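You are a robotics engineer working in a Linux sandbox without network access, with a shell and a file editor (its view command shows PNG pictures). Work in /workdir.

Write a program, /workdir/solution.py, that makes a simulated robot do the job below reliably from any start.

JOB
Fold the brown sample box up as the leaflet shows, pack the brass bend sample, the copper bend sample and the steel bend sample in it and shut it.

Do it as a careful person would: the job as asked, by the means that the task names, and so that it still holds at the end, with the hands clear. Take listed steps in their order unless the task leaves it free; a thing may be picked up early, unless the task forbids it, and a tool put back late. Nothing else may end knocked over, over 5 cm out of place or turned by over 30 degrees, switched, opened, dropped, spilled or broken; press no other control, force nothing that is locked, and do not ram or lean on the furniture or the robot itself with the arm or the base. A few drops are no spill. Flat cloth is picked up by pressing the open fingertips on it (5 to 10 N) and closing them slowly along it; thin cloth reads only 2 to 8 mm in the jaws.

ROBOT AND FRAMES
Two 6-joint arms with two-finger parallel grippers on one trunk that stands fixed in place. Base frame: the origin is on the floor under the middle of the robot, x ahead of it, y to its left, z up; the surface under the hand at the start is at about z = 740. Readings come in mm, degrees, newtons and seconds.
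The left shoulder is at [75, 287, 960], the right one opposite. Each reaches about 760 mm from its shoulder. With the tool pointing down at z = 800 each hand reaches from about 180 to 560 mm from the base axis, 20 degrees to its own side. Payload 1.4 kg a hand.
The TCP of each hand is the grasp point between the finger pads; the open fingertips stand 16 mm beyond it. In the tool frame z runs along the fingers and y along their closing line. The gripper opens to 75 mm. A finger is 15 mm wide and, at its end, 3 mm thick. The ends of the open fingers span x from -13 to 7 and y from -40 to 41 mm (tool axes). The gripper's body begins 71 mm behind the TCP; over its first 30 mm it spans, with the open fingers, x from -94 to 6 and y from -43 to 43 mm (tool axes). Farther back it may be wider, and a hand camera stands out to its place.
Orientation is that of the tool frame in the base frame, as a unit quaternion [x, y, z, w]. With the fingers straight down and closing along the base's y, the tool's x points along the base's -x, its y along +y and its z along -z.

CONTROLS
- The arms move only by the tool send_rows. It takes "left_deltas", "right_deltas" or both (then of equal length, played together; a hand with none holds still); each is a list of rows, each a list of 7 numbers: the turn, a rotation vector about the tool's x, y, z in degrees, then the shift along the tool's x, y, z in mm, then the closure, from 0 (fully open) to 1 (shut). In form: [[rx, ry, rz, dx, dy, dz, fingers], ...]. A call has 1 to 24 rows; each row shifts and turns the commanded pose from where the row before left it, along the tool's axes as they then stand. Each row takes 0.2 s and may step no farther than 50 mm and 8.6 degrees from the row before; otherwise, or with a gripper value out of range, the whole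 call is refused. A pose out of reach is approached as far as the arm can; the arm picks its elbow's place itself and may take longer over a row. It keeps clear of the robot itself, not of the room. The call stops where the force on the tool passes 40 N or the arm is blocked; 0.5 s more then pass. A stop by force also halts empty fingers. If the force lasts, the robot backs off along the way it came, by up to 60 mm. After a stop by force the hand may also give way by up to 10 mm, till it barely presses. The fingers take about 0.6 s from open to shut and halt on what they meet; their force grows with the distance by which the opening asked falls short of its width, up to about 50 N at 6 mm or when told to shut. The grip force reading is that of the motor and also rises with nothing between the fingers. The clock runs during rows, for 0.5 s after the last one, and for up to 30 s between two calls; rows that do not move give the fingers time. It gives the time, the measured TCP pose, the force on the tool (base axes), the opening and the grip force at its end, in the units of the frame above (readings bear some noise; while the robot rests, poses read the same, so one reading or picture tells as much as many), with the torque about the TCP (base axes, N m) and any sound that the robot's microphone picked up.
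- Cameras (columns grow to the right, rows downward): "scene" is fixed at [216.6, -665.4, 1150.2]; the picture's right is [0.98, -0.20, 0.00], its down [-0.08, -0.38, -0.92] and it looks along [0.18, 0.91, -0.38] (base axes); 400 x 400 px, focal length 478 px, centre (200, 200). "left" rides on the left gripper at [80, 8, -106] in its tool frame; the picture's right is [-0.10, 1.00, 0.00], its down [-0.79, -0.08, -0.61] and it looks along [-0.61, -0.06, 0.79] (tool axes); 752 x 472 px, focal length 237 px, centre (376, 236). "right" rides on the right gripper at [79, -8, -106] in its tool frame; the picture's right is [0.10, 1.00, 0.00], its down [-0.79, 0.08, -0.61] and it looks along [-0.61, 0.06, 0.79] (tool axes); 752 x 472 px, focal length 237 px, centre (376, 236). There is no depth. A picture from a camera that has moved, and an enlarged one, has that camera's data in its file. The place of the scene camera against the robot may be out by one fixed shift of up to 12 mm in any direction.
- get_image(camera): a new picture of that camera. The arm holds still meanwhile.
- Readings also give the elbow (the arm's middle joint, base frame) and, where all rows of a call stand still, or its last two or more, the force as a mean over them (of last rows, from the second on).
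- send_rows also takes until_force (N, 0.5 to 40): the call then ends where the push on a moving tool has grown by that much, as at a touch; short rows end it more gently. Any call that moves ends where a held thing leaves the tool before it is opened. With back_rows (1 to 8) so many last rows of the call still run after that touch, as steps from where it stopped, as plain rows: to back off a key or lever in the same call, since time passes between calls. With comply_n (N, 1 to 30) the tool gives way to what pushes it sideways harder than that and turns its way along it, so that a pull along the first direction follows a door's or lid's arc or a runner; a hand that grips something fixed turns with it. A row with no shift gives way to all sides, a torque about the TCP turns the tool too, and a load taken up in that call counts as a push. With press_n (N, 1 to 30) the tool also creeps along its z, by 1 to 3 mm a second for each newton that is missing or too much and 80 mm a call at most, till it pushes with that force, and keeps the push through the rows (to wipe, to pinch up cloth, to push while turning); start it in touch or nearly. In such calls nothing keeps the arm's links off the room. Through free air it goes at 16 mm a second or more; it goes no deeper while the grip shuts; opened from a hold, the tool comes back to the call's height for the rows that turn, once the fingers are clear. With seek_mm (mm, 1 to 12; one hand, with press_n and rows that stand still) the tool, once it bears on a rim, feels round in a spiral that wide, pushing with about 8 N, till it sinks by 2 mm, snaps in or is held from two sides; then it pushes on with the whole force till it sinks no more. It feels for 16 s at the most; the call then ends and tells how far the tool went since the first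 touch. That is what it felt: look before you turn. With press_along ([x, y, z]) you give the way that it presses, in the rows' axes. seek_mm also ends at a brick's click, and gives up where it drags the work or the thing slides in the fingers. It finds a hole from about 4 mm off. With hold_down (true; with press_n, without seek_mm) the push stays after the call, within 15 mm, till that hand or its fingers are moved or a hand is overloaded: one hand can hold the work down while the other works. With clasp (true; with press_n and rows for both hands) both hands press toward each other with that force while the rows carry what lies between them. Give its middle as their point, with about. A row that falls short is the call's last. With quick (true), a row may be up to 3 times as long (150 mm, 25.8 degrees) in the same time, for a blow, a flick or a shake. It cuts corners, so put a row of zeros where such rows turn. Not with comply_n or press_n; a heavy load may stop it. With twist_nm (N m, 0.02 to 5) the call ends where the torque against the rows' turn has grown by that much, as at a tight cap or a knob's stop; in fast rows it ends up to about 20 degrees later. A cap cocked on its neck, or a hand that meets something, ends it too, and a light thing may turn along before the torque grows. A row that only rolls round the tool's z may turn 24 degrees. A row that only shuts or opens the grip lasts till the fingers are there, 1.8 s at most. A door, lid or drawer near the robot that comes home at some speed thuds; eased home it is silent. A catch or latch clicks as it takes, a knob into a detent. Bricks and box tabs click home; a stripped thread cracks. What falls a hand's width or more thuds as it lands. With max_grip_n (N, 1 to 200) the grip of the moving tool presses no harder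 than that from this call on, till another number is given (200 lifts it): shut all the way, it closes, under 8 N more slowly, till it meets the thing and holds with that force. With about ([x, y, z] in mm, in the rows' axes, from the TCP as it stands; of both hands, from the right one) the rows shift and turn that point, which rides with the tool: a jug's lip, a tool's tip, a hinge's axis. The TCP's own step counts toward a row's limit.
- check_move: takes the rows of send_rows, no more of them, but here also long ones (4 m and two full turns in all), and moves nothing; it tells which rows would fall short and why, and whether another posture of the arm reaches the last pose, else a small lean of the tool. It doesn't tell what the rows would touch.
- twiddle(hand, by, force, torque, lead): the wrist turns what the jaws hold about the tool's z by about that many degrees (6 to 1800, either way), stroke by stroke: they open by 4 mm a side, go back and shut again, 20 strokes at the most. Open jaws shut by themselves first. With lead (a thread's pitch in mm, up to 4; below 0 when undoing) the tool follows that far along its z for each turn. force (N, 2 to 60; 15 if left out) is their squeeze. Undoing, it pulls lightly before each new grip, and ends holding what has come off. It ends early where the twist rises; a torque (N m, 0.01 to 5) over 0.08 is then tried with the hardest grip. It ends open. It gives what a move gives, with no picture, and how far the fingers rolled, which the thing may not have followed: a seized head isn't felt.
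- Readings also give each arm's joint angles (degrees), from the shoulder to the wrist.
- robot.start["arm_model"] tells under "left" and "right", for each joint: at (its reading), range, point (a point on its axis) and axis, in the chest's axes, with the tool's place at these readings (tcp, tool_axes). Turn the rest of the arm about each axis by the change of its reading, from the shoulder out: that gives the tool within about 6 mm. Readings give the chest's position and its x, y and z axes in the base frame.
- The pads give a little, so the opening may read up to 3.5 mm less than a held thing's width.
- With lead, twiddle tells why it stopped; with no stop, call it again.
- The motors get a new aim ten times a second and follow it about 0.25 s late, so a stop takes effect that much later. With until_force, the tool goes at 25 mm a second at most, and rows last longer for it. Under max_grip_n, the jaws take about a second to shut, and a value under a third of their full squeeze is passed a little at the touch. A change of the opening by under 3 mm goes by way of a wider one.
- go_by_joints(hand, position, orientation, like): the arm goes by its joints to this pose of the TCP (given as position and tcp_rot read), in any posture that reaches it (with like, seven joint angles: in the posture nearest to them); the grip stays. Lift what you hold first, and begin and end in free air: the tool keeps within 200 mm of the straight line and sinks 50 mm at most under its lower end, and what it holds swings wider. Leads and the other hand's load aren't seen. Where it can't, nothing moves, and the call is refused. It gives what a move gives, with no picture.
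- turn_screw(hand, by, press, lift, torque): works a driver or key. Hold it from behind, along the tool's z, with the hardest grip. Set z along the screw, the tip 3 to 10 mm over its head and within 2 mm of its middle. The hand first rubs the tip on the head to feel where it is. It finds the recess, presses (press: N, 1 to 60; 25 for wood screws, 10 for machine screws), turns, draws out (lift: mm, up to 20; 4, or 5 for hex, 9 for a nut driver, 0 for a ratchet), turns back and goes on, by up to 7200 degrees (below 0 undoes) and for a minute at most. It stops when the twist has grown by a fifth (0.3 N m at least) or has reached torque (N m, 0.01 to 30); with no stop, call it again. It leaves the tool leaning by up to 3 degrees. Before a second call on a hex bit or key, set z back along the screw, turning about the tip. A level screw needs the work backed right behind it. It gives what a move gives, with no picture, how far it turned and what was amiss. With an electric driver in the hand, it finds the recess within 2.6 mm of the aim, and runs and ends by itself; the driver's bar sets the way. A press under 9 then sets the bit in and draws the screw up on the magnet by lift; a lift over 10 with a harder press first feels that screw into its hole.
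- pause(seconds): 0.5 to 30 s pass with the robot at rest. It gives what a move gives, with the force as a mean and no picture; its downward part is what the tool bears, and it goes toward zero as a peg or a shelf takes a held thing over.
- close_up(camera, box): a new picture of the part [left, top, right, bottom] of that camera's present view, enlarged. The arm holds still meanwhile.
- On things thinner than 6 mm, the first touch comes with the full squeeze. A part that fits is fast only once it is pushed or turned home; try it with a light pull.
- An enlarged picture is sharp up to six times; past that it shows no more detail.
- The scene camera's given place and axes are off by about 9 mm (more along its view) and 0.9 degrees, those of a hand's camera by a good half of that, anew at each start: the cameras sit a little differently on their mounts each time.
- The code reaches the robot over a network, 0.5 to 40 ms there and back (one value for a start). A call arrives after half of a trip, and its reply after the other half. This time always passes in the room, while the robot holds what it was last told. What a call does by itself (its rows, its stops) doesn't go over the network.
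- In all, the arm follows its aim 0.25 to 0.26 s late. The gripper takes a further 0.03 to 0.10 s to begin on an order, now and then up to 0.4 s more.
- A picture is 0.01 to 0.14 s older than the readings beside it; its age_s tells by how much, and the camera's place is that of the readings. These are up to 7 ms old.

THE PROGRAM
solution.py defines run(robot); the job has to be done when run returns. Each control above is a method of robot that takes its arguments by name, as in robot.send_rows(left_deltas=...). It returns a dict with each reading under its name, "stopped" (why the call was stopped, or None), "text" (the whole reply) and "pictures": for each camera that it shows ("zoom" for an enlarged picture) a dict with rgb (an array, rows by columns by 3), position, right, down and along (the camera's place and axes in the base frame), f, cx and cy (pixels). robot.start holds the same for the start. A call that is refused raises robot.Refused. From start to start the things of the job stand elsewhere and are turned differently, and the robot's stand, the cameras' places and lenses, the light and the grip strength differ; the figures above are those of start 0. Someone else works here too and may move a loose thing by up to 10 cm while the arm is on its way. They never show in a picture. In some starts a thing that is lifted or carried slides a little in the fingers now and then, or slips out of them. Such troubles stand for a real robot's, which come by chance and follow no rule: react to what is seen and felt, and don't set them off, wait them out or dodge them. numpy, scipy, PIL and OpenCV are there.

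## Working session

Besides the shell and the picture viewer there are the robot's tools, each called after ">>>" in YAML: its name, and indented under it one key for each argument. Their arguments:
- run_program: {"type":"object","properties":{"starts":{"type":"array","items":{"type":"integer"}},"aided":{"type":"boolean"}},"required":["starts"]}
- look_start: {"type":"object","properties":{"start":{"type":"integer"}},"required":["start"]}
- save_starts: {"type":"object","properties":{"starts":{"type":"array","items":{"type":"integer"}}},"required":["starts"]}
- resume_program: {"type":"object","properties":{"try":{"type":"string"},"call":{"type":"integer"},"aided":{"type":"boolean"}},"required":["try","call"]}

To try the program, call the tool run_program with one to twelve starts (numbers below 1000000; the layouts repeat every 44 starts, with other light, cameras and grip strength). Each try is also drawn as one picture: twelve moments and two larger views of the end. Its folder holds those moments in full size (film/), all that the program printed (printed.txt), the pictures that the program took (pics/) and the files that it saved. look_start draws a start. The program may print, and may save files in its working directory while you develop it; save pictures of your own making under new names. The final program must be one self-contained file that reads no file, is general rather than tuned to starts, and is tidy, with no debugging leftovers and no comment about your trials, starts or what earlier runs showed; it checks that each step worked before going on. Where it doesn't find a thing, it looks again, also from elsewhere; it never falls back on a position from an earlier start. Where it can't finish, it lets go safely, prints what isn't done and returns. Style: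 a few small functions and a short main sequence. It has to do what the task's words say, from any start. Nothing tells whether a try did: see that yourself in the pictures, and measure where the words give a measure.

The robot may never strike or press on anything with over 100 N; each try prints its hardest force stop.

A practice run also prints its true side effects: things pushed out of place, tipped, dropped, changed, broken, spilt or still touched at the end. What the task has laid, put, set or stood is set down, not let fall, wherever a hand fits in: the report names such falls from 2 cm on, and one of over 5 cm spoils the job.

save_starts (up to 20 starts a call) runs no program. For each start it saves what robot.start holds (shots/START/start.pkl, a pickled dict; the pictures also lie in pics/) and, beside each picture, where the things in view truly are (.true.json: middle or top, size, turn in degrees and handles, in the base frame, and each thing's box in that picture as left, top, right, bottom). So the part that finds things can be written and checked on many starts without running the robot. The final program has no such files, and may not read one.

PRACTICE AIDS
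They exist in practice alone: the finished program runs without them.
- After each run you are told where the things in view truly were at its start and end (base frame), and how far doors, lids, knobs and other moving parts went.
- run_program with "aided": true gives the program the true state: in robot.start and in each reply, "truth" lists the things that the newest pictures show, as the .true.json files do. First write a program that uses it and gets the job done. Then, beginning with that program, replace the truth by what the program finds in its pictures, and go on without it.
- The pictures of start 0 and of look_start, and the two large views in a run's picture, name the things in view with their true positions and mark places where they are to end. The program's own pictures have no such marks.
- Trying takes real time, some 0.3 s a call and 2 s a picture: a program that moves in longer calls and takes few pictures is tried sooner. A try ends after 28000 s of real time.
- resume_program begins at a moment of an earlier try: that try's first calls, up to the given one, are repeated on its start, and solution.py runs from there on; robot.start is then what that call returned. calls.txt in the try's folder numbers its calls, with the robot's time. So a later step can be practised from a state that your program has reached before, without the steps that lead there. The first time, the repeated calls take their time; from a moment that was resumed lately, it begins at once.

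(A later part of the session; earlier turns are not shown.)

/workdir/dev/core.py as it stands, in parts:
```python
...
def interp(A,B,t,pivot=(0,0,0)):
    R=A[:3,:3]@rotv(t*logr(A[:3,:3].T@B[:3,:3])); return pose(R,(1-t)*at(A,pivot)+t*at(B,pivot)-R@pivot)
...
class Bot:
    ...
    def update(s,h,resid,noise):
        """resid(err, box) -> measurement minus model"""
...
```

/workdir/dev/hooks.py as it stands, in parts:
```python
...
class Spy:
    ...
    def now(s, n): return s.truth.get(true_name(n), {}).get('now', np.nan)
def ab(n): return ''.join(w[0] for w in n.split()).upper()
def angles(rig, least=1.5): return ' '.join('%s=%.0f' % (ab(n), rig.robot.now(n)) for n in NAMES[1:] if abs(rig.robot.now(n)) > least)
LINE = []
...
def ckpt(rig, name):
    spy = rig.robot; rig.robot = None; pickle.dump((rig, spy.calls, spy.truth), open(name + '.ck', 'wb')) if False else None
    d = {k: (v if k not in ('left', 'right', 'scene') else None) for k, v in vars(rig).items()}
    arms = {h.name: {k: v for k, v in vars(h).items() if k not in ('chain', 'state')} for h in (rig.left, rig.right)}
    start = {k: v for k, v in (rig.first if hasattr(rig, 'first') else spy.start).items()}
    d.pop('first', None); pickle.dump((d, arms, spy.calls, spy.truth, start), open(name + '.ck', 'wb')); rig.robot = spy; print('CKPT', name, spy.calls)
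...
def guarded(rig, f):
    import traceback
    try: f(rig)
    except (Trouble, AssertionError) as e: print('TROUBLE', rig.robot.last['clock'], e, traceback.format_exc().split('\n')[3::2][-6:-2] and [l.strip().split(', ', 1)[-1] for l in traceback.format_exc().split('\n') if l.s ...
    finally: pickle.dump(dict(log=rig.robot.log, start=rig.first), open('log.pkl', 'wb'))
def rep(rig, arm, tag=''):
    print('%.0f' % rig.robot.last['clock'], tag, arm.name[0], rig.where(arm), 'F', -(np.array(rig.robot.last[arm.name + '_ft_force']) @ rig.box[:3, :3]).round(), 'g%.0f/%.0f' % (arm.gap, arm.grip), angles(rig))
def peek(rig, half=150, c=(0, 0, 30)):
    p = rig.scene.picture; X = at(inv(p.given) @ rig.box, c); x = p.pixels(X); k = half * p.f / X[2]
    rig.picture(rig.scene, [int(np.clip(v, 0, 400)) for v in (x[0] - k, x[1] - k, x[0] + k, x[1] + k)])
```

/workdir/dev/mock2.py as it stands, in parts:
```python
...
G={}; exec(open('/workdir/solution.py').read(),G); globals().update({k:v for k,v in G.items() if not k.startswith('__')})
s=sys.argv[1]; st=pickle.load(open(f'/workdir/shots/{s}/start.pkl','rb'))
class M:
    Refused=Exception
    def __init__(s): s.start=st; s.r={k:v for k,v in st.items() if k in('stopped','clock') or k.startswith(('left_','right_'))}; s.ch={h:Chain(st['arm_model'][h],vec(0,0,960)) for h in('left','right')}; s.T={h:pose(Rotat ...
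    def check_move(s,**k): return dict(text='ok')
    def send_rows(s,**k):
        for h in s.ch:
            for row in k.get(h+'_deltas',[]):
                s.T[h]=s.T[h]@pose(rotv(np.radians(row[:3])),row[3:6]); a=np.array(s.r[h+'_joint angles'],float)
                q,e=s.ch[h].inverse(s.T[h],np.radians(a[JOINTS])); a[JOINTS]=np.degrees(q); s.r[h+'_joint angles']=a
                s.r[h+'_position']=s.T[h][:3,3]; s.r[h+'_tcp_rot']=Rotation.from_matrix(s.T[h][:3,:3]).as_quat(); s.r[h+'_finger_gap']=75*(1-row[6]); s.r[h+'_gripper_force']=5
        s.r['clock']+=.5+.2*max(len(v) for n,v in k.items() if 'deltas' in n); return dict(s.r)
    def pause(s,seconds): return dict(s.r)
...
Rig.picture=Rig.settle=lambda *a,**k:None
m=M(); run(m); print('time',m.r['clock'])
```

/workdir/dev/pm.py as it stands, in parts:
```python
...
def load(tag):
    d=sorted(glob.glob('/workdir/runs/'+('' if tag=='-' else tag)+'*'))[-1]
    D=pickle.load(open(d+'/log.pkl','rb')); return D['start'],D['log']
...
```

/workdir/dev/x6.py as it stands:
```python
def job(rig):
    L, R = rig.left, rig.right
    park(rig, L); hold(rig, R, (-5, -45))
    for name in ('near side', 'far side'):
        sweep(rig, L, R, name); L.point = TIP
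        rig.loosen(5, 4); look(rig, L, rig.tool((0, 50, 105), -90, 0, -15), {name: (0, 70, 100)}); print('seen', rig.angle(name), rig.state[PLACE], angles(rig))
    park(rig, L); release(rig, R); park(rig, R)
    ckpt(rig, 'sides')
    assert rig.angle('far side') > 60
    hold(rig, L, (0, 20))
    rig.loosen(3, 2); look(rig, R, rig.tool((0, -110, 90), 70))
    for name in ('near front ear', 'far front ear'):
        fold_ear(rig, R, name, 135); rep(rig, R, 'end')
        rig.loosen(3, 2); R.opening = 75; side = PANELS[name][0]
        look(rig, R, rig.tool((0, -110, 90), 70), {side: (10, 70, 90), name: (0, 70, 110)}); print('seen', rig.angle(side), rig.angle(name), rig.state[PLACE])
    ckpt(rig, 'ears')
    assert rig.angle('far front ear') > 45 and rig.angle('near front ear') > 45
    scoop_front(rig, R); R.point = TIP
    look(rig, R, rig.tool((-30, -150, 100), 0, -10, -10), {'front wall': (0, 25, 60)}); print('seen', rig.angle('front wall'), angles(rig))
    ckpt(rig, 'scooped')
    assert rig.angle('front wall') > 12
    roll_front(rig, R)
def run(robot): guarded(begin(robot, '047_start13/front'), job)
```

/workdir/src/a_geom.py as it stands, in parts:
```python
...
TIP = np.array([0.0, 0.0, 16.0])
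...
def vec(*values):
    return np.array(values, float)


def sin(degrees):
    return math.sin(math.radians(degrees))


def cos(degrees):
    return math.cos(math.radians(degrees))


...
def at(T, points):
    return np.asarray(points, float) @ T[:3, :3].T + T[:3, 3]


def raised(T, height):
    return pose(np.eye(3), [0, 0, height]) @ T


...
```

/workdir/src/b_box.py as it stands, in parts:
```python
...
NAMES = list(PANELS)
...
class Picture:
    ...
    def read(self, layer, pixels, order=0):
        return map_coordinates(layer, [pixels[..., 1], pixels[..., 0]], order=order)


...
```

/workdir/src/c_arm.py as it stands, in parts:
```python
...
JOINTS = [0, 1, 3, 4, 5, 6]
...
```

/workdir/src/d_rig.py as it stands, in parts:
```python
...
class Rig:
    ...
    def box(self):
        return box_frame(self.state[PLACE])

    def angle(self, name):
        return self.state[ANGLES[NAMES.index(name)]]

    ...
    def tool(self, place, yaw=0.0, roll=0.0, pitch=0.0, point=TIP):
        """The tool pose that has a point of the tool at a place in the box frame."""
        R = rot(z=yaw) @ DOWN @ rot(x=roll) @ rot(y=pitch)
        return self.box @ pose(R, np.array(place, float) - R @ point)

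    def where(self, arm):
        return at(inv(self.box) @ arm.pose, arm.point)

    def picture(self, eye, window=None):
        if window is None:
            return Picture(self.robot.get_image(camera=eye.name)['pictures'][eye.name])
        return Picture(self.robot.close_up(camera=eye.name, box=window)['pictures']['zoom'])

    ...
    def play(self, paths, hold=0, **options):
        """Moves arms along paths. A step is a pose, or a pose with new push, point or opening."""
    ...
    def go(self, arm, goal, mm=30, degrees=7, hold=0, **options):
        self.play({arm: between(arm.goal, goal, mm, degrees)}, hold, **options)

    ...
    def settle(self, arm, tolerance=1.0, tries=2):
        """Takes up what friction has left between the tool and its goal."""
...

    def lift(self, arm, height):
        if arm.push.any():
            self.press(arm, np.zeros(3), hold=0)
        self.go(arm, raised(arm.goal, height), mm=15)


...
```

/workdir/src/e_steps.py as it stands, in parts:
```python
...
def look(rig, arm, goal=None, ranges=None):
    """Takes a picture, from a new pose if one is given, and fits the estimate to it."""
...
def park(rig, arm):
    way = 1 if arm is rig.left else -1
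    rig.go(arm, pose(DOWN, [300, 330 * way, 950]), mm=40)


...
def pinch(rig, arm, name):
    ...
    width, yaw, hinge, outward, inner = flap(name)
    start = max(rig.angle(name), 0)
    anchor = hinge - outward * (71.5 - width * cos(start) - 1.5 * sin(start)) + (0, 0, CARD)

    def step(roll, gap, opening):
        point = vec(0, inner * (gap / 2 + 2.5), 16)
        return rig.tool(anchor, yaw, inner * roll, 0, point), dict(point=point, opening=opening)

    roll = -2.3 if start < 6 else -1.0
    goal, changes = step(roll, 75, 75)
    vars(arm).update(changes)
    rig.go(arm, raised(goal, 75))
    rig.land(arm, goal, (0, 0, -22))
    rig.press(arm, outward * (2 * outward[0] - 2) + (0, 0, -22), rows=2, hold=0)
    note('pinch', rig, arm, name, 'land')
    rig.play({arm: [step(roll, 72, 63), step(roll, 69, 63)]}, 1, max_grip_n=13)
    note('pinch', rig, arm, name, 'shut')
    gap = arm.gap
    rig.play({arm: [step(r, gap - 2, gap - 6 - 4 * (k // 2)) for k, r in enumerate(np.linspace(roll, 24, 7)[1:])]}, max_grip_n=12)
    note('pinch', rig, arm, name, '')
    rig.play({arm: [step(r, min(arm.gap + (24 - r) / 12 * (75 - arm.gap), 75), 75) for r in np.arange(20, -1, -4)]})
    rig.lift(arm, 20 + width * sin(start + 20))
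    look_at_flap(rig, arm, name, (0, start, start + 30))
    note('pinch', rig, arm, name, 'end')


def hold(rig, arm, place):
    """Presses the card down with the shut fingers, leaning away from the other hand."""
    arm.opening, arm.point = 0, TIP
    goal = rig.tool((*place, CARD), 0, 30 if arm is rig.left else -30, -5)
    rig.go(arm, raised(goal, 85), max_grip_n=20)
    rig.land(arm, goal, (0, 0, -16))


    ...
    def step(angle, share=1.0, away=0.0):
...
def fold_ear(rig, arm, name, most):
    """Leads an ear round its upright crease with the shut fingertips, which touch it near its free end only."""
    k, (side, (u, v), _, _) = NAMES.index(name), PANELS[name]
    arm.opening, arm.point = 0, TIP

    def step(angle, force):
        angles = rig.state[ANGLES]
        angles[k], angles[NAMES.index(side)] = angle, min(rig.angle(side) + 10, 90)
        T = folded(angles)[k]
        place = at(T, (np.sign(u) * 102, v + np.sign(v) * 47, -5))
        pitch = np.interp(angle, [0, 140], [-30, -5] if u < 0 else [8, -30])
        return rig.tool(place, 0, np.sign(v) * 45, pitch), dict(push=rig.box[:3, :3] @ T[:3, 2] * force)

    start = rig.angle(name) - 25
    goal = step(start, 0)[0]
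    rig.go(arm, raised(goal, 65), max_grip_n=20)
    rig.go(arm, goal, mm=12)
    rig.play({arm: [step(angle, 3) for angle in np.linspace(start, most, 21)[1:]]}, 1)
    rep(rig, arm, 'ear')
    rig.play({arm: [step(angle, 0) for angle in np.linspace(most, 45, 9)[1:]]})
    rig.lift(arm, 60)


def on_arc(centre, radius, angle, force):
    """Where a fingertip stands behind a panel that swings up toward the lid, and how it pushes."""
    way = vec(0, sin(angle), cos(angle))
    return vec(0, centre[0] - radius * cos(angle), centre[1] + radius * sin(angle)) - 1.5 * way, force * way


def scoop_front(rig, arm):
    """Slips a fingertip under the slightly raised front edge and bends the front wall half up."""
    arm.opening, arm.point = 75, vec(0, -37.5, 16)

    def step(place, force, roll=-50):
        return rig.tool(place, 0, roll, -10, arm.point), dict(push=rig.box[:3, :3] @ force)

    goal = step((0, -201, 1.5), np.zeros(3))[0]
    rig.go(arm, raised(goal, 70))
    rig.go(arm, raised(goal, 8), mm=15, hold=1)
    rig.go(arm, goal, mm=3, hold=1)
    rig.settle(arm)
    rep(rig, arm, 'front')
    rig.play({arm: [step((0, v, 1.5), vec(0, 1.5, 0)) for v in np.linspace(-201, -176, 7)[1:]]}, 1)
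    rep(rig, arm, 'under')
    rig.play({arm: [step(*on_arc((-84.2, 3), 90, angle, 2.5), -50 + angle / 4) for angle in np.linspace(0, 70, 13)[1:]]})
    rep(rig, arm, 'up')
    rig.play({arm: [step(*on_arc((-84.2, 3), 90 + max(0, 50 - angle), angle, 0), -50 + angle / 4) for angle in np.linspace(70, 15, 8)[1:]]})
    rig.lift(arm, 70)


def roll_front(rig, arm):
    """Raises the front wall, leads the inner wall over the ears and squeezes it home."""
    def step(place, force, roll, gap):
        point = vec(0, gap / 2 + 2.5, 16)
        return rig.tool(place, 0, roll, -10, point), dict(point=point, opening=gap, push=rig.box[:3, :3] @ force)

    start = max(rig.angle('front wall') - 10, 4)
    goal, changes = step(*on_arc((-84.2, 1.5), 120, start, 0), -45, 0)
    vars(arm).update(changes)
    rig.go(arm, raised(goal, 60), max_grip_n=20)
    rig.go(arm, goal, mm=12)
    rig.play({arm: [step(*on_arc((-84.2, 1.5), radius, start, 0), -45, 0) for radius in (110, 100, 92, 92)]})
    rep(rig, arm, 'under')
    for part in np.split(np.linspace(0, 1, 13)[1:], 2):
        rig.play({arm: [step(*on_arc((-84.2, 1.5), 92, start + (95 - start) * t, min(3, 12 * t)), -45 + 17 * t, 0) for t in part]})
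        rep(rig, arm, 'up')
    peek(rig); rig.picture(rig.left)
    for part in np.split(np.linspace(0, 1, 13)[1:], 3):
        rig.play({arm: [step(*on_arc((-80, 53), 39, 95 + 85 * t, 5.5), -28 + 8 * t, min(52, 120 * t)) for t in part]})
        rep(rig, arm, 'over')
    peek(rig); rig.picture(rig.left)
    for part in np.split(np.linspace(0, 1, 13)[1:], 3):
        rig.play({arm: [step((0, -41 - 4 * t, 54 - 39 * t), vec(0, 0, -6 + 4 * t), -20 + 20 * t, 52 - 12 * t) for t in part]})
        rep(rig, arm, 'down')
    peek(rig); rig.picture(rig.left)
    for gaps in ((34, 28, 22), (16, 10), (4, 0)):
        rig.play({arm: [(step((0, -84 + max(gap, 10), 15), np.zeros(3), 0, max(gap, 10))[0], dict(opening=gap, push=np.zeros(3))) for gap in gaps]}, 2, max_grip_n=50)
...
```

```bash
cd /workdir && cat > dev/armfit.py <<'E'
import pickle,re,glob,collections
for f in sorted(glob.glob('/workdir/src/[a-b]_*.py')): exec(open(f).read())
from scipy.optimize import least_squares
np.set_printoptions(precision=0,suppress=True,linewidth=200)
D=pickle.load(open('runs/050_start13/arms.pkl','rb'))
C=collections.Counter(); S=[]
for PL,PR,t in D:
    m=re.search(r'left hand would fall short[^(]*\(row (\d+): ([^;]*); short by ([\d.]+) mm and ([\d.]+)',t)
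    C[m.group(2) if m else t[:30]]+=1
    if m and 'other' in m.group(2) and int(m.group(1))>2:
        k=int(m.group(1))-1; T=PL[k].copy(); T[1,3]+=float(m.group(3)); S.append((T,PR))
print(C,len(S))
A=np.array([s[0] for s in S]); B=np.array([s[1] for s in S])
def world(T,c,s): return np.einsum('nij,kj->nki',T[:,:3,:3],c*(1,s,1))+T[:,None,:3,3]
def gaps(p):
    p=p.reshape(-1,4); a=world(A,p[:,:3],1); b=world(B,p[:,:3],-1)
    d=np.linalg.norm(a[:,:,None]-b[:,None],axis=3)-p[:,3][:,None]-p[:,3]
    return d.reshape(len(A),-1).min(1)
p0=np.array([(0,0,5,15),(-15,0,-25,25),(-40,0,-55,35),(-10,28,-85,25),(-10,-28,-85,25),(-78,28,-85,25),(-78,-28,-85,25),(-44,0,-110,40),(-44,0,-145,40),(-44,0,-190,45),(-44,0,-235,45),(80,8,-106,25),(40,8,-110,15),(-90,0,-115,25)],float).ravel()
g=gaps(p0); print('before',np.percentile(g,[2,16,50,84,98]))
r=least_squares(lambda p:np.r_[gaps(p),(p-p0)*.25],p0,loss='soft_l1',f_scale=3); print('after',np.percentile(gaps(r.x),[2,16,50,84,98])); print(r.x.reshape(-1,4))
np.save('dev/spheres.npy',r.x.reshape(-1,4))
E
python3 dev/armfit.py
```

```text
Counter({'the arm would meet the other arm': 247, 'every row is in reach': 50, 'joint 4 at its end (1 is at the shoulder)': 2, "the arm can't take that pose from this posture": 1}) 246
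before [-41. -26.  -5.  19.  36.]
after [-16.  -6.   0.   5.  12.]
[[   1.    3.    5.    7.]
 [ -13.    5.  -26.   13.]
 [ -50.   -2.  -46.    5.]
 [  -9.   32.  -80.   24.]
 [ -25.  -60. -107.   13.]
 [ -87.   63.  -80.   12.]
 [ -83.  -47.  -82.   11.]
 [ -43.    4. -109.   19.]
 [ -57.  -22. -148.   18.]
 [ -55.  -15. -201.   56.]
 [ -36.  -12. -238.   60.]
 [  66.    5.  -98.   12.]
 [  16.    3. -135.   25.]
 [-106.    6. -127.   15.]]
```

```bash
cd /workdir
python3 - <<'E'
s=open('dev/mock2.py').read()
s=s.replace("""    def send_rows(s,**k):
        for h in s.ch:
            for row in k.get(h+'_deltas',[]):
""","""    def send_rows(s,**k):
        for n in range(max(len(v) for a,v in k.items() if 'deltas' in a)):
          watch(s)
          for h in s.ch:
            for row in k.get(h+'_deltas',[])[n:n+1]:
""")
s=s.replace("class M:","""SPH=np.load('/workdir/dev/spheres.npy'); WORST={}
def watch(m):
    import traceback
    fn='>'.join([f.name for f in traceback.extract_stack() if f.name not in('<module>','run','guarded','job','call','send','play','go','send_rows','watch','land','press','lift')])
    a=at(m.T['left'],SPH[:,:3]); b=at(m.T['right'],SPH[:,:3]*(1,-1,1))
    vals={'arms':(np.linalg.norm(a[:,None]-b,axis=2)-SPH[:,3][:,None]-SPH[:,3]).min()}
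    for h,sg in(('left',1),('right',-1)):
        c=at(m.T[h],(80,8*sg,-106)); t=at(m.T[h],[(0,y*(m.r[h+'_finger_gap']/2+3),16) for y in(1,-1)])
        vals['body '+h]=min(max(c[0]-197,c[2]-872),max(t[:,0].min()-175,t[:,2].min()-855))
        q=np.array(m.r[h+'_joint angles'])[JOINTS]; lim=np.degrees(m.ch[h].limits); g=np.minimum(q-lim[:,0],lim[:,1]-q); g[2]=min(g[2],167-q[2]); vals['J%d '%(g.argmin()+1)+h]=g.min()*3
    for k,v in vals.items():
        if v<20: WORST[fn+' '+k]=min(WORST.get(fn+' '+k,99),round(v/(3 if k[0]=='J' else 1)))
class M:""")
s=s.replace("m=M(); run(m); print('time',m.r['clock'])","G['rep']=G['note']=lambda *a,**k:None\nm=M(); run(m); print('time',m.r['clock']); [print(k,v) for k,v in WORST.items()]")
open('dev/mock2.py','w').write(s)
s=open('src/e_steps.py').read()
s=s.replace("""        pitch = np.interp(angle, [0, 140], [-30, -5] if u < 0 else [8, -30])
        return rig.tool(place, 0, np.sign(v) * 45, pitch), dict(push=rig.box[:3, :3] @ T[:3, 2] * force)
""","""        way = np.sign(v)
        if u < 0:
            goal = rig.tool(place, -80 * way, way * np.interp(angle, [0, 140], [-22, 8]), -36)
        else:
            goal = rig.tool(place, 0, 45 * way, np.interp(angle, [0, 140], [8, -28]))
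        return goal, dict(push=rig.box[:3, :3] @ T[:3, 2] * force)
""").replace("[step(angle, 3) for angle in np.linspace(start, most, 21)[1:]]","[step(angle, 2) for angle in np.linspace(start, most, 21)[1:]]")
open('src/e_steps.py','w').write(s)
s=open('dev/x6.py').read()
i=s.index("    park(rig, L); hold"); j=s.index("    hold(rig, L, (0, 20))")
open('dev/x6.py','w').write((s[:i]+s[j:]).replace("047_start13/front","049_start13/sides"))
E
sh dev/mk2 x6 13 60 | cut -c1-150
```

```text
seen 70.0 70.0 [380.2 123.3  -7.7]
seen 70.0 70.0 [380.2 123.3  -7.7]
CKPT ears 456
seen 25.0 NS=73 FS=74 WT=3 IW=3 NW=18 FW=16 T=14
CKPT scooped 472
time 78.69999999999997
look arms -37
look J4 right 0
fold_ear body right -5
fold_ear arms -64
scoop_front J3 right 0
scoop_front J2 right 0
scoop_front arms -75
scoop_front body right 20
look J2 right 0
roll_front arms -68
roll_front J2 right 0
roll_front body right 17
roll_front J3 right 0
roll_front J4 right 0
```

```bash
cd /workdir && python3 - <<'E'
s=open('dev/mock2.py').read()
s=s.replace("m=M(); run(m)","""_begin=G['begin']
def begin(robot,*a):
    rig=_begin(robot,*a)
    for h in(rig.left,rig.right):
        m.T[h.name]=h.ordered.copy(); q=np.zeros(7); q[JOINTS]=np.degrees(h.q); m.r[h.name+'_joint angles']=q; m.ch[h.name]=h.chain
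        m.r[h.name+'_position']=h.reading[:3,3]; m.r[h.name+'_tcp_rot']=Rotation.from_matrix(h.reading[:3,:3]).as_quat(); m.r[h.name+'_finger_gap']=h.gap
    return rig
G['begin']=begin
m=M(); run(m)""")
open('dev/mock2.py','w').write(s)
E
sh dev/mk2 x6 13 60 | cut -c1-150 | tail -n +6
```

```text
time 78.69999999999997
fold_ear body right 11
roll_front arms 19
```

>>> resume_program:
  try: "049_start13"
  call: 422
  aided: true

```text
start 13: the program ran to its end; ended at 397 s after 62 calls; force stops 0; side effects: sample box is still touched; picture: runs/051_start13/film.png
truly, at the start (base frame, mm): brown sample box middle [410.0, 108.0, 742.0], turned -9.0 degrees; brass bend sample middle [328.0, -221.0, 749.0], turned 119.0 degrees; brown sample box inside top [411.0, 110.0, 743.0], turned -9.0 degrees; copper bend sample middle [410.0, -242.0, 749.0], turned 131.0 degrees; steel bend sample middle [470.0, -155.0, 749.0], turned -16.0 degrees; brown sample box left front ear middle [289.0, 16.0, 742.0], turned to 0.0 degrees (shut 90.0, open 0.0); brown sample box left side middle [307.0, 125.0, 742.0], turned to -0.0 degrees (shut 90.0, open 0.0); brown sample box front wall middle [393.0, 0.0, 742.0], turned to 0.0 degrees (shut 90.0, open 0.0); brown sample box wall top middle [388.0, -29.0, 742.0], turned to 0.0 degrees (shut 90.0, open 0.0); brown sample box inner wall middle [383.0, -57.0, 742.0], turned to 0.0 degrees (shut 90.0, open 0.0); brown sample box left back ear middle [325.0, 233.0, 742.0], turned to -0.0 degrees (shut 90.0, open 0.0); brown sample box back wall middle [428.0, 216.0, 742.0], turned to -0.1 degrees (shut 90.0, open 0.0); brown sample box right front ear middle [496.0, -17.0, 742.0], turned to 0.0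 degrees (shut 90.0, open 0.0); brown sample box right side middle [514.0, 91.0, 742.0], turned to -0.0 degrees (shut 90.0, open 0.0); brown sample box left lid wing middle [353.0, 338.0, 741.0], turned to 0.0 degrees (shut 90.0, open 0.0); brown sample box right back ear middle [531.0, 199.0, 742.0], turned to -0.0 degrees (shut 90.0, open 0.0)
truly, at the end (base frame, mm): brown sample box middle [388.0, 122.0, 741.0], turned -8.0 degrees; brass bend sample middle [328.0, -221.0, 749.0], turned 119.0 degrees; brown sample box inside top [388.0, 124.0, 743.0], turned -8.0 degrees; copper bend sample middle [410.0, -242.0, 749.0], turned 131.0 degrees; steel bend sample middle [470.0, -155.0, 749.0], turned -16.0 degrees; brown sample box back wall middle [402.0, 231.0, 741.0], turned to 0.1 degrees (shut 90.0, open 0.0); brown sample box left side middle [299.0, 134.0, 765.0], turned to 66.3 degrees (shut 90.0, open 0.0); brown sample box right side middle [478.0, 111.0, 764.0], turned to 63.3 degrees (shut 90.0, open 0.0); brown sample box left front ear middle [313.0, 41.0, 776.0], turned to 69.8 degrees (shut 90.0, open 0.0); brown sample box inner wall middle [366.0, -43.0, 745.0], turned to 2.8 degrees (shut 90.0, open 0.0); brown sample box wall top middle [370.0, -15.0, 742.0], turned to 3.5 degrees (shut 90.0, open 0.0); brown sample box left back ear middle [313.0, 243.0, 765.0], turned to -0.8 degrees (shut 90.0, open 0.0); brown sample box right back ear middle [492.0, 219.0, 764.0], turned to -1.0 degrees (shut 90.0, open 0.0); brown sample box front wall middle [374.0, 14.0, 741.0], turned to -0.0 degrees (shut 90.0, open 0.0); brown sample box right front ear middle [442.0, 21.0, 776.0], turned to 63.8 degrees (shut 90.0, open 0.0); brown sample box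 lid middle [416.0, 335.0, 742.0], turned to -0.1 degrees (shut 90.0, open 0.0)
truly, parts that move: brown sample box left front ear turns from 90 (shut) to 0 (open) degrees: 0 at the start, -10.2 to 137.9 on the way, 69.8 at the end; brown sample box left side turns from 90 (shut) to 0 (open) degrees: -0 at the start, -0 to 140.2 on the way, 66.3 at the end; brown sample box front wall turns from 90 (shut) to 0 (open) degrees: 0 at the start, 0 to 0.1 on the way, -0 at the end; brown sample box wall top turns from 90 (shut) to 0 (open) degrees: 0 at the start, 0 to 3.5 on the way, 3.5 at the end; brown sample box inner wall turns from 90 (shut) to 0 (open) degrees: 0 at the start, 0 to 3.2 on the way, 2.8 at the end; brown sample box left back ear turns from 90 (shut) to 0 (open) degrees: -0 at the start, -10.2 to -0 on the way, -0.8 at the end; brown sample box back wall turns from 90 (shut) to 0 (open) degrees: -0.1 at the start, -0.1 to 0.1 on the way, 0.1 at the end; brown sample box right front ear turns from 90 (shut) to 0 (open) degrees: 0 at the start, -7.1 to 126.3 on the way, 63.8 at the end
355 ear r [-51.7 -45.4  31.5] F [ 1.  4. -0.] g0/11 NS=66 FS=74 NFE=138 WT=3 IW=3 NW=18 FW=16 T=14
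358 end r [ -51.  -114.    92.1] F [0. 0. 2.] g0/10 NS=66 FS=74 NFE=70 WT=3 IW=3 NW=18 FW=16 T=14
seen 66.7391978731949 104.44035081356637 [382.  118.1  -8.1]
371 ear r [ 45.5 -49.5  34.9] F [ 3.  2. -2.] g0/10 NS=66 FS=61 NFE=70 FFE=126 WT=3 IW=3 NW=18 FW=16 T=14
374 end r [  51.7 -114.3   86.9] F [ 1. -0.  1.] g0/10 NS=66 FS=63 NFE=70 FFE=64 WT=3 IW=3 NW=18 FW=16 T=14
seen 64.95969273450035 70.5 [379.4 119.2  -7.8]
CKPT ears 463
387 front r [   0.9 -200.4    2. ] F [ 2.  0. -2.] g75/0 NS=66 FS=63 NFE=70 FFE=64 WT=3 IW=3 NW=18 FW=16 T=14
389 under r [   5.4 -188.1    1.9] F [  2.  14. -10.] g75/0 NS=66 FS=63 NFE=70 FFE=64 NW=18 FW=16 T=14
392 up r [ 10.1 -97.2  99.6] F [ 2.  4. -0.] g75/0 NS=66 FS=63 NFE=70 FFE=64 WT=4 IW=3 NW=18 FW=16 T=14
seen 0.16049214235776782 NS=66 FS=63 NFE=70 FFE=64 WT=4 IW=3 NW=18 FW=16 T=14
CKPT scooped 484
TROUBLE 397.4  ['line 969, in job']
```

```bash
cd /workdir
python3 - <<'E'
s=open('src/d_rig.py').read()
s=s.replace('''    def lift(self, arm, height):''','''    def feel(self, arm, goal):
        """How much higher than a pose the tool really meets what lies under it."""
        self.go(arm, raised(goal, 10), mm=15, hold=2)
        self.settle(arm, 1.5)
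        self.go(arm, raised(goal, -9), mm=3, hold=2)
        return (at(arm.pose, arm.point) - at(goal, arm.point))[2]

    def lift(self, arm, height):''')
open('src/d_rig.py','w').write(s)
s=open('src/e_steps.py').read()
i=s.index("    def step(place, force, roll=-50):"); j=s.index("    rep(rig, arm, 'under')")
s=s[:i]+'''    def step(place, force, roll=-50):
        return rig.tool(place, 0, roll, 0, arm.point), dict(push=rig.box[:3, :3] @ force)

    goal = step((0, -205, 2), np.zeros(3))[0]
    rig.go(arm, raised(goal, 70))
    height = 3.2 + rig.feel(arm, goal)
    rep(rig, arm, 'felt')
    rig.go(arm, step((0, -203, height), np.zeros(3))[0], mm=3, hold=2)
    rig.settle(arm, 0.7, 3)
    rep(rig, arm, 'front')
    rig.play({arm: [step((0, v, height), vec(0, 0.5, 0)) for v in np.linspace(-203, -176, 8)[1:]]}, 1)
'''+s[j:]
s=s.replace("np.linspace(roll, 24, 7)[1:])]}, max_grip_n=12)","np.linspace(roll, most, 7)[1:])]}, max_grip_n=12)")
s=s.replace("[step(r, min(arm.gap + (24 - r) / 12 * (75 - arm.gap), 75), 75) for r in np.arange(20, -1, -4)]","[step(most * t, min(arm.gap + 2 * (1 - t) * (75 - arm.gap), 75), 75) for t in np.linspace(1, 0, 7)[1:]]")
s=s.replace("    roll = -2.3 if start < 6 else -1.0\n","    roll, most = -2.3 if start < 6 else -1.0, 32 if name == 'inner wall' else 24\n")
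open('src/e_steps.py','w').write(s)
E
cat > dev/x6.py <<'E'
def job(rig):
    L, R = rig.left, rig.right
    scoop_front(rig, R); R.point = TIP
    look(rig, R, rig.tool((-30, -150, 100), 0, -10, -10), {'front wall': (0, 25, 60)}); print('seen', rig.angle('front wall'), angles(rig))
    ckpt(rig, 'scooped')
    assert rig.angle('front wall') > 12
    roll_front(rig, R)
    ckpt(rig, 'rolled')
def run(robot): guarded(begin(robot, '051_start13/ears'), job)
E
sh dev/mk2 x6 13 60 | cut -c1-150 | tail -n 5
```

```text
seen 25.0 NS=66 FS=63 NFE=70 FFE=64 WT=3 IW=3 NW=18 FW=16 T=14
CKPT scooped 481
CKPT rolled 513
time 40.9
```

>>> resume_program:
  try: "051_start13"
  call: 463
  aided: true

```text
start 13: the program ran to its end; ended at 403 s after 29 calls; force stops 0; side effects: sample box is still touched; picture: runs/052_start13/film.png
truly, at the start (base frame, mm): brown sample box middle [410.0, 108.0, 742.0], turned -9.0 degrees; brass bend sample middle [328.0, -221.0, 749.0], turned 119.0 degrees; brown sample box inside top [411.0, 110.0, 743.0], turned -9.0 degrees; copper bend sample middle [410.0, -242.0, 749.0], turned 131.0 degrees; steel bend sample middle [470.0, -155.0, 749.0], turned -16.0 degrees; brown sample box left front ear middle [289.0, 16.0, 742.0], turned to 0.0 degrees (shut 90.0, open 0.0); brown sample box left side middle [307.0, 125.0, 742.0], turned to -0.0 degrees (shut 90.0, open 0.0); brown sample box front wall middle [393.0, 0.0, 742.0], turned to 0.0 degrees (shut 90.0, open 0.0); brown sample box wall top middle [388.0, -29.0, 742.0], turned to 0.0 degrees (shut 90.0, open 0.0); brown sample box inner wall middle [383.0, -57.0, 742.0], turned to 0.0 degrees (shut 90.0, open 0.0); brown sample box left back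 ear middle [325.0, 233.0, 742.0], turned to -0.0 degrees (shut 90.0, open 0.0); brown sample box back wall middle [428.0, 216.0, 742.0], turned to -0.1 degrees (shut 90.0, open 0.0); brown sample box right front ear middle [496.0, -17.0, 742.0], turned to 0.0 degrees (shut 90.0, open 0.0); brown sample box right side middle [514.0, 91.0, 742.0], turned to -0.0 degrees (shut 90.0, open 0.0); brown sample box left lid wing middle [353.0, 338.0, 741.0], turned to 0.0 degrees (shut 90.0, open 0.0); brown sample box right back ear middle [531.0, 199.0, 742.0], turned to -0.0 degrees (shut 90.0, open 0.0)
truly, at the end (base frame, mm): brown sample box middle [388.0, 122.0, 741.0], turned -8.0 degrees; brass bend sample middle [328.0, -221.0, 749.0], turned 119.0 degrees; brown sample box inside top [388.0, 124.0, 743.0], turned -8.0 degrees; copper bend sample middle [410.0, -242.0, 749.0], turned 131.0 degrees; steel bend sample middle [470.0, -155.0, 749.0], turned -16.0 degrees; brown sample box back wall middle [402.0, 231.0, 741.0], turned to 0.1 degrees (shut 90.0, open 0.0); brown sample box left side middle [299.0, 134.0, 765.0], turned to 66.3 degrees (shut 90.0, open 0.0); brown sample box right side middle [478.0, 110.0, 764.0], turned to 63.3 degrees (shut 90.0, open 0.0); brown sample box left front ear middle [312.0, 40.0, 776.0], turned to 69.8 degrees (shut 90.0, open 0.0); brown sample box inner wall middle [366.0, -44.0, 744.0], turned to 2.7 degrees (shut 90.0, open 0.0); brown sample box left back ear middle [313.0, 242.0, 765.0], turned to -0.8 degrees (shut 90.0, open 0.0); brown sample box wall top middle [369.0, -15.0, 742.0], turned to 2.2 degrees (shut 90.0, open 0.0); brown sample box right back ear middle [492.0, 218.0, 764.0], turned to -1.0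 degrees (shut 90.0, open 0.0); brown sample box front wall middle [373.0, 13.0, 741.0], turned to -0.0 degrees (shut 90.0, open 0.0); brown sample box right front ear middle [442.0, 20.0, 776.0], turned to 63.8 degrees (shut 90.0, open 0.0); brown sample box lid middle [416.0, 334.0, 742.0], turned to -0.1 degrees (shut 90.0, open 0.0)
truly, parts that move: brown sample box left front ear turns from 90 (shut) to 0 (open) degrees: 0 at the start, -0.9 to 137.9 on the way, 69.8 at the end; brown sample box left side turns from 90 (shut) to 0 (open) degrees: -0 at the start, -0 to 72.6 on the way, 66.3 at the end; brown sample box front wall turns from 90 (shut) to 0 (open) degrees: 0 at the start, 0 to 0 on the way, -0 at the end; brown sample box wall top turns from 90 (shut) to 0 (open) degrees: 0 at the start, 0 to 2.7 on the way, 2.2 at the end; brown sample box inner wall turns from 90 (shut) to 0 (open) degrees: 0 at the start, 0 to 3.2 on the way, 2.7 at the end; brown sample box left back ear turns from 90 (shut) to 0 (open) degrees: -0 at the start, -0.9 to -0 on the way, -0.8 at the end; brown sample box back wall turns from 90 (shut) to 0 (open) degrees: -0.1 at the start, -0.1 to 0.1 on the way, 0.1 at the end; brown sample box right front ear turns from 90 (shut) to 0 (open) degrees: 0 at the start, -1.1 to 126.3 on the way, 63.8 at the end
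387 felt r [  -1.7 -203.3    1.2] F [ 2.  4. -6.] g75/0 NS=66 FS=63 NFE=70 FFE=64 WT=3 IW=3 NW=18 FW=16 T=14
392 front r [   1.6 -202.9    2.6] F [-1.  0.  1.] g75/0 NS=66 FS=63 NFE=70 FFE=64 WT=3 IW=3 NW=18 FW=16 T=14
394 under r [   1.  -187.7    1.5] F [ 2. 10. -6.] g75/0 NS=66 FS=63 NFE=70 FFE=64 NW=18 FW=16 T=14
397 up r [  4.8 -99.4  98.3] F [3. 3. 0.] g75/0 NS=66 FS=63 NFE=70 FFE=64 WT=2 IW=3 NW=18 FW=16 T=14
seen -0.2867035810908207 NS=66 FS=63 NFE=70 FFE=64 WT=2 IW=3 NW=18 FW=16 T=14
CKPT scooped 492
TROUBLE 402.8  ['line 969, in job']
```

```bash
cd /workdir && python3 - <<'E'
s=open('src/e_steps.py').read()
i=s.index("    rig.play({arm: [step((0, v, height)"); j=s.index("    rig.lift(arm, 70)")
s=s[:i]+'''    rig.play({arm: [step((0, v, height), np.zeros(3), -55) for v in np.linspace(-203, -184, 6)[1:]]}, 1)
    rep(rig, arm, 'under')
    for part in np.split(np.linspace(0, 72, 13)[1:], 2):
        rig.play({arm: [step(*on_arc((-84.2, height + 1.5), 99 - angle / 8, angle, min(2.5, angle / 5)), -55 + angle / 4) for angle in part]})
        rep(rig, arm, 'up')
    rig.play({arm: [step(*on_arc((-84.2, 3), 90 + max(0, 50 - angle), angle, 0), -55 + angle / 4) for angle in np.linspace(72, 15, 8)[1:]]})
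'''+s[j:]
s=s.replace("def step(place, force, roll=-50):","def step(place, force, roll=-55):")
open('src/e_steps.py','w').write(s)
E
sh dev/mk2 x6 13 60 | cut -c1-150 | tail -n 3
```

```text
CKPT scooped 483
CKPT rolled 515
time 41.39999999999999
```

>>> resume_program:
  try: "051_start13"
  call: 463
  aided: true

```text
start 13: the program ran to its end; ended at 431 s after 73 calls; force stops 0; side effects: sample box is still touched; sample box inner is still touched; picture: runs/053_start13/film.png
truly, at the start (base frame, mm): brown sample box middle [410.0, 108.0, 742.0], turned -9.0 degrees; brass bend sample middle [328.0, -221.0, 749.0], turned 119.0 degrees; brown sample box inside top [411.0, 110.0, 743.0], turned -9.0 degrees; copper bend sample middle [410.0, -242.0, 749.0], turned 131.0 degrees; steel bend sample middle [470.0, -155.0, 749.0], turned -16.0 degrees; brown sample box left front ear middle [289.0, 16.0, 742.0], turned to 0.0 degrees (shut 90.0, open 0.0); brown sample box left side middle [307.0, 125.0, 742.0], turned to -0.0 degrees (shut 90.0, open 0.0); brown sample box front wall middle [393.0, 0.0, 742.0], turned to 0.0 degrees (shut 90.0, open 0.0); brown sample box wall top middle [388.0, -29.0, 742.0], turned to 0.0 degrees (shut 90.0, open 0.0); brown sample box inner wall middle [383.0, -57.0, 742.0], turned to 0.0 degrees (shut 90.0, open 0.0); brown sample box left back ear middle [325.0, 233.0, 742.0], turned to -0.0 degrees (shut 90.0, open 0.0); brown sample box back wall middle [428.0, 216.0, 742.0], turned to -0.1 degrees (shut 90.0, open 0.0); brown sample box right front ear middle [496.0, -17.0, 742.0], turned to 0.0 degrees (shut 90.0, open 0.0); brown sample box right side middle [514.0, 91.0, 742.0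], turned to -0.0 degrees (shut 90.0, open 0.0); brown sample box left lid wing middle [353.0, 338.0, 741.0], turned to 0.0 degrees (shut 90.0, open 0.0); brown sample box right back ear middle [531.0, 199.0, 742.0], turned to -0.0 degrees (shut 90.0, open 0.0)
truly, at the end (base frame, mm): brown sample box middle [388.0, 122.0, 741.0], turned -7.0 degrees; brass bend sample middle [328.0, -221.0, 749.0], turned 119.0 degrees; brown sample box inside top [388.0, 124.0, 743.0], turned -7.0 degrees; copper bend sample middle [410.0, -242.0, 749.0], turned 131.0 degrees; steel bend sample middle [470.0, -155.0, 749.0], turned -15.0 degrees; brown sample box inner wall middle [375.0, 25.0, 823.0], turned to 6.6 degrees (shut 90.0, open 0.0); brown sample box wall top middle [375.0, 26.0, 794.0], turned to 6.4 degrees (shut 90.0, open 0.0); brown sample box front wall middle [376.0, 32.0, 766.0], turned to 75.7 degrees (shut 90.0, open 0.0); brown sample box left front ear middle [314.0, 46.0, 777.0], turned to 82.8 degrees (shut 90.0, open 0.0); brown sample box back wall middle [402.0, 231.0, 741.0], turned to 0.1 degrees (shut 90.0, open 0.0); brown sample box right front ear middle [441.0, 30.0, 777.0], turned to 82.4 degrees (shut 90.0, open 0.0); brown sample box left side middle [299.0, 134.0, 765.0], turned to 65.1 degrees (shut 90.0, open 0.0); brown sample box right side middle [478.0, 110.0, 764.0], turned to 63.2 degrees (shut 90.0, open 0.0); brown sample box left back ear middle [313.0, 242.0, 764.0], turned to -0.8 degrees (shut 90.0, open 0.0); brown sample box right back ear middle [492.0, 218.0, 764.0], turned to -1.0 degrees (shut 90.0, open 0.0); brown sample box lid middle [416.0, 334.0, 742.0], turned to -0.1 degrees (shut 90.0, open 0.0)
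truly, parts that move: brown sample box left front ear turns from 90 (shut) to 0 (open) degrees: 0 at the start, 0 to 93.5 on the way, 82.8 at the end; brown sample box left side turns from 90 (shut) to 0 (open) degrees: -0 at the start, -0 to 66.4 on the way, 65.1 at the end; brown sample box front wall turns from 90 (shut) to 0 (open) degrees: 0 at the start, 0 to 90.3 on the way, 75.7 at the end; brown sample box wall top turns from 90 (shut) to 0 (open) degrees: 0 at the start, -1.8 to 13.9 on the way, 6.4 at the end; brown sample box inner wall turns from 90 (shut) to 0 (open) degrees: 0 at the start, -1.2 to 14 on the way, 6.6 at the end; brown sample box left back ear turns from 90 (shut) to 0 (open) degrees: -0 at the start, -0.8 to -0 on the way, -0.8 at the end; brown sample box back wall turns from 90 (shut) to 0 (open) degrees: -0.1 at the start, -0.1 to 0.1 on the way, 0.1 at the end; brown sample box right front ear turns from 90 (shut) to 0 (open) degrees: 0 at the start, 0 to 93.8 on the way, 82.4 at the end
387 felt r [  -0.1 -203.1    1. ] F [ 3.  4. -8.] g75/0 NS=66 FS=63 NFE=70 FFE=64 WT=3 IW=3 NW=18 FW=16 T=14
392 front r [   0.1 -203.1    2.3] F [-3.  0.  1.] g75/0 NS=66 FS=63 NFE=70 FFE=64 WT=3 IW=3 NW=18 FW=16 T=14
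394 under r [  -2.9 -185.9    1.9] F [ 2.  2. -3.] g75/0 NS=66 FS=63 NFE=70 FFE=64 WT=3 IW=3 NW=18 FW=16 T=14
395 up r [  -0.  -157.3   62.3] F [0. 1. 3.] g75/0 NS=66 FS=63 NFE=70 FFE=64 FW=30 WT=11 IW=11 NW=18 FW=16 T=14
397 up r [  -0.8 -107.2   95.4] F [2. 4. 0.] g75/0 NS=66 FS=63 NFE=78 FFE=77 FW=66 WT=12 IW=11 NW=18 FW=16 T=14
seen 32.457601219959145 NS=66 FS=63 NFE=70 FFE=64 FW=30 WT=5 IW=6 NW=18 FW=16 T=14
CKPT scooped 494
409 under r [  -3.7 -172.6   33.1] F [ 2.  1. -1.] g0/10 NS=66 FS=63 NFE=70 FFE=64 FW=30 WT=5 IW=6 NW=18 FW=16 T=14
411 up r [   2.3 -122.4   88.9] F [-1.  1.  3.] g0/10 NS=65 FS=63 NFE=74 FFE=73 FW=60 WT=8 IW=8 NW=18 FW=16 T=14
413 up r [  1.7 -68.4 100.3] F [ 3.  5. -1.] g0/10 NS=65 FS=63 NFE=94 FFE=94 FW=90 WT=10 IW=10 NW=18 FW=16 T=14
414 over r [ -3.6 -53.9  86. ] F [ 2.  4. -2.] g40/1 NS=65 FS=63 NFE=86 FFE=86 FW=82 WT=7 IW=7 NW=18 FW=16 T=14
416 over r [ -3.7 -59.7  70.3] F [ 2.  7. -8.] g52/0 NS=65 FS=63 NFE=76 FFE=75 FW=62 WT=6 IW=6 NW=18 FW=16 T=14
417 over r [-11.8 -69.3  29.8] F [ 2.  5. -4.] g52/0 NS=65 FS=63 NFE=70 FFE=68 FW=51 WT=5 IW=6 NW=18 FW=16 T=14
419 down r [-13.4 -73.   24.4] F [ 2.  6. -4.] g48/1 NS=65 FS=63 NFE=70 FFE=68 FW=52 WT=9 IW=9 NW=18 FW=16 T=14
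421 down r [-13.5 -69.9  23.3] F [ 3.  7. -5.] g45/1 NS=65 FS=63 NFE=72 FFE=71 FW=56 WT=12 IW=13 NW=18 FW=16 T=14
423 down r [-13.2 -67.7  22.6] F [ 3.  8. -8.] g40/2 NS=65 FS=63 NFE=76 FFE=75 FW=63 WT=14 IW=14 NW=18 FW=16 T=14
424 shut r [-10.2 -71.1  27.3] F [-2. -2. -6.] g23/2 NS=65 FS=63 NFE=80 FFE=79 FW=69 WT=11 IW=10 NW=18 FW=16 T=14
426 shut r [ -9.5 -72.1  29.8] F [-1. -1. -6.] g10/2 NS=65 FS=63 NFE=83 FFE=82 FW=76 WT=7 IW=6 NW=18 FW=16 T=14
428 shut r [ -9.  -62.2  32.4] F [-1. -2. -7.] g2/52 NS=65 FS=63 NFE=90 FFE=90 FW=90 WT=-2 NW=18 FW=16 T=14
431 free r [ -2.9 -68.3  81.4] F [0. 0. 2.] g30/1 NS=65 FS=63 NFE=83 FFE=82 FW=76 WT=6 IW=7 NW=18 FW=16 T=14
CKPT rolled 536
```

```bash
cd /workdir
python3 dev/pm.py 053 "1:5" 2 && python3 -c "
import cv2; im=cv2.imread('/tmp/m.png'); cv2.imwrite('/tmp/m.png',cv2.resize(im,None,fx=.75,fy=.75,interpolation=cv2.INTER_AREA))"
```

```text
(no output)
```

View /tmp/m.png

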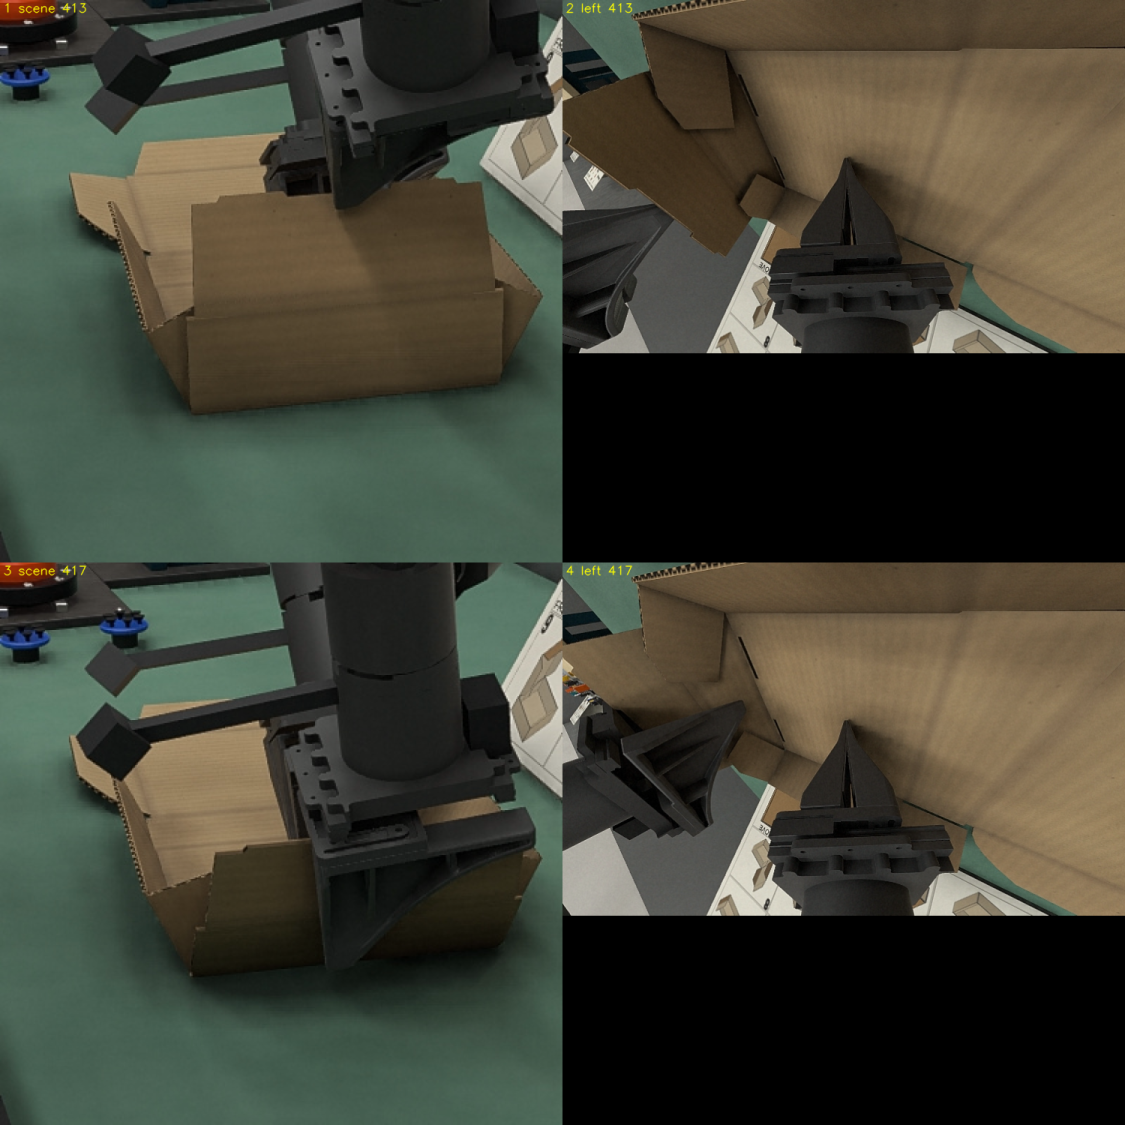

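```bash
cd /workdir && python3 - <<'E'
s=open('src/e_steps.py').read()
s=s.replace('''def on_arc(centre, radius, angle, force):''','''def on_arc(centre, radius, angle, force, dip=0):''')
s=s.replace("- 1.5 * way, force * way","- 1.5 * way, force * vec(0, sin(angle + dip), cos(angle + dip))")
i=s.index("    start = max(rig.angle('front wall') - 10, 4)"); j=s.index("    for part in np.split(np.linspace(0, 1, 13)[1:], 3):\n        rig.play({arm: [step((0, -41")
s=s[:i]+'''    start = max(rig.angle('front wall') - 4, 4)
    goal, changes = step(*on_arc((-84.2, 1.5), 122, start, 0), -40, 0)
    vars(arm).update(changes)
    rig.go(arm, raised(goal, 60), max_grip_n=20)
    rig.go(arm, goal, mm=12)
    rig.play({arm: [step(*on_arc((-84.2, 1.5), radius, start, 0), -45, 0) for radius in (110, 98, 86, 86)]})
    rep(rig, arm, 'under')
    for part in np.split(np.linspace(0, 1, 13)[1:], 2):
        rig.play({arm: [step(*on_arc((-84.2, 1.5), 85, start + (100 - start) * t, min(2.5, 12 * t), 35), -45 + 17 * t, min(52, 100 * t)) for t in part]})
        rep(rig, arm, 'up')
    for part in np.split(np.linspace(0, 1, 13)[1:], 4):
        rig.play({arm: [step(*on_arc((-76, 52), 35, 110 + 70 * t, min(6, 2.5 + 14 * t), 25), -28 + 8 * t, 52) for t in part]})
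        rep(rig, arm, 'over')
        rig.picture(rig.left)
'''+s[j:]
s=s.replace("    peek(rig); rig.picture(rig.left)\n","    rig.picture(rig.left)\n")
open('src/e_steps.py','w').write(s)
s=open('dev/hooks.py').read()
s=s.replace("def angles(rig, least=1.5): return ' '.join('%s=%.0f' % (ab(n), rig.robot.now(n)) for n in NAMES[1:] if abs(rig.robot.now(n)) > least)",
"""SHOWN = {}
def angles(rig, least=1.5):
    new = {n: rig.robot.now(n) for n in NAMES[1:] if abs(rig.robot.now(n) - SHOWN.get(n, 0)) > least}; SHOWN.update(new)
    return ' '.join('%s=%.0f' % (ab(n), a) for n, a in new.items())""")
s=s.replace("arm.name[0], rig.where(arm), 'F', -(np.array(rig.robot.last[arm.name + '_ft_force']) @ rig.box[:3, :3]).round(),","arm.name[0], '%.0f,%.0f,%.0f' % tuple(rig.where(arm)), 'F%.0f,%.0f,%.0f' % tuple(-(np.array(rig.robot.last[arm.name + '_ft_force']) @ rig.box[:3, :3])),")
open('dev/hooks.py','w').write(s)
E
cat > dev/x6.py <<'E'
def job(rig):
    L, R = rig.left, rig.right
    roll_front(rig, R)
    ckpt(rig, 'rolled')
def run(robot): guarded(begin(robot, '053_start13/scooped'), job)
E
sh dev/mk2 x6 13 60 | cut -c1-150 | tail -n 3
```

```text
CKPT rolled 528
time 22.700000000000003
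```

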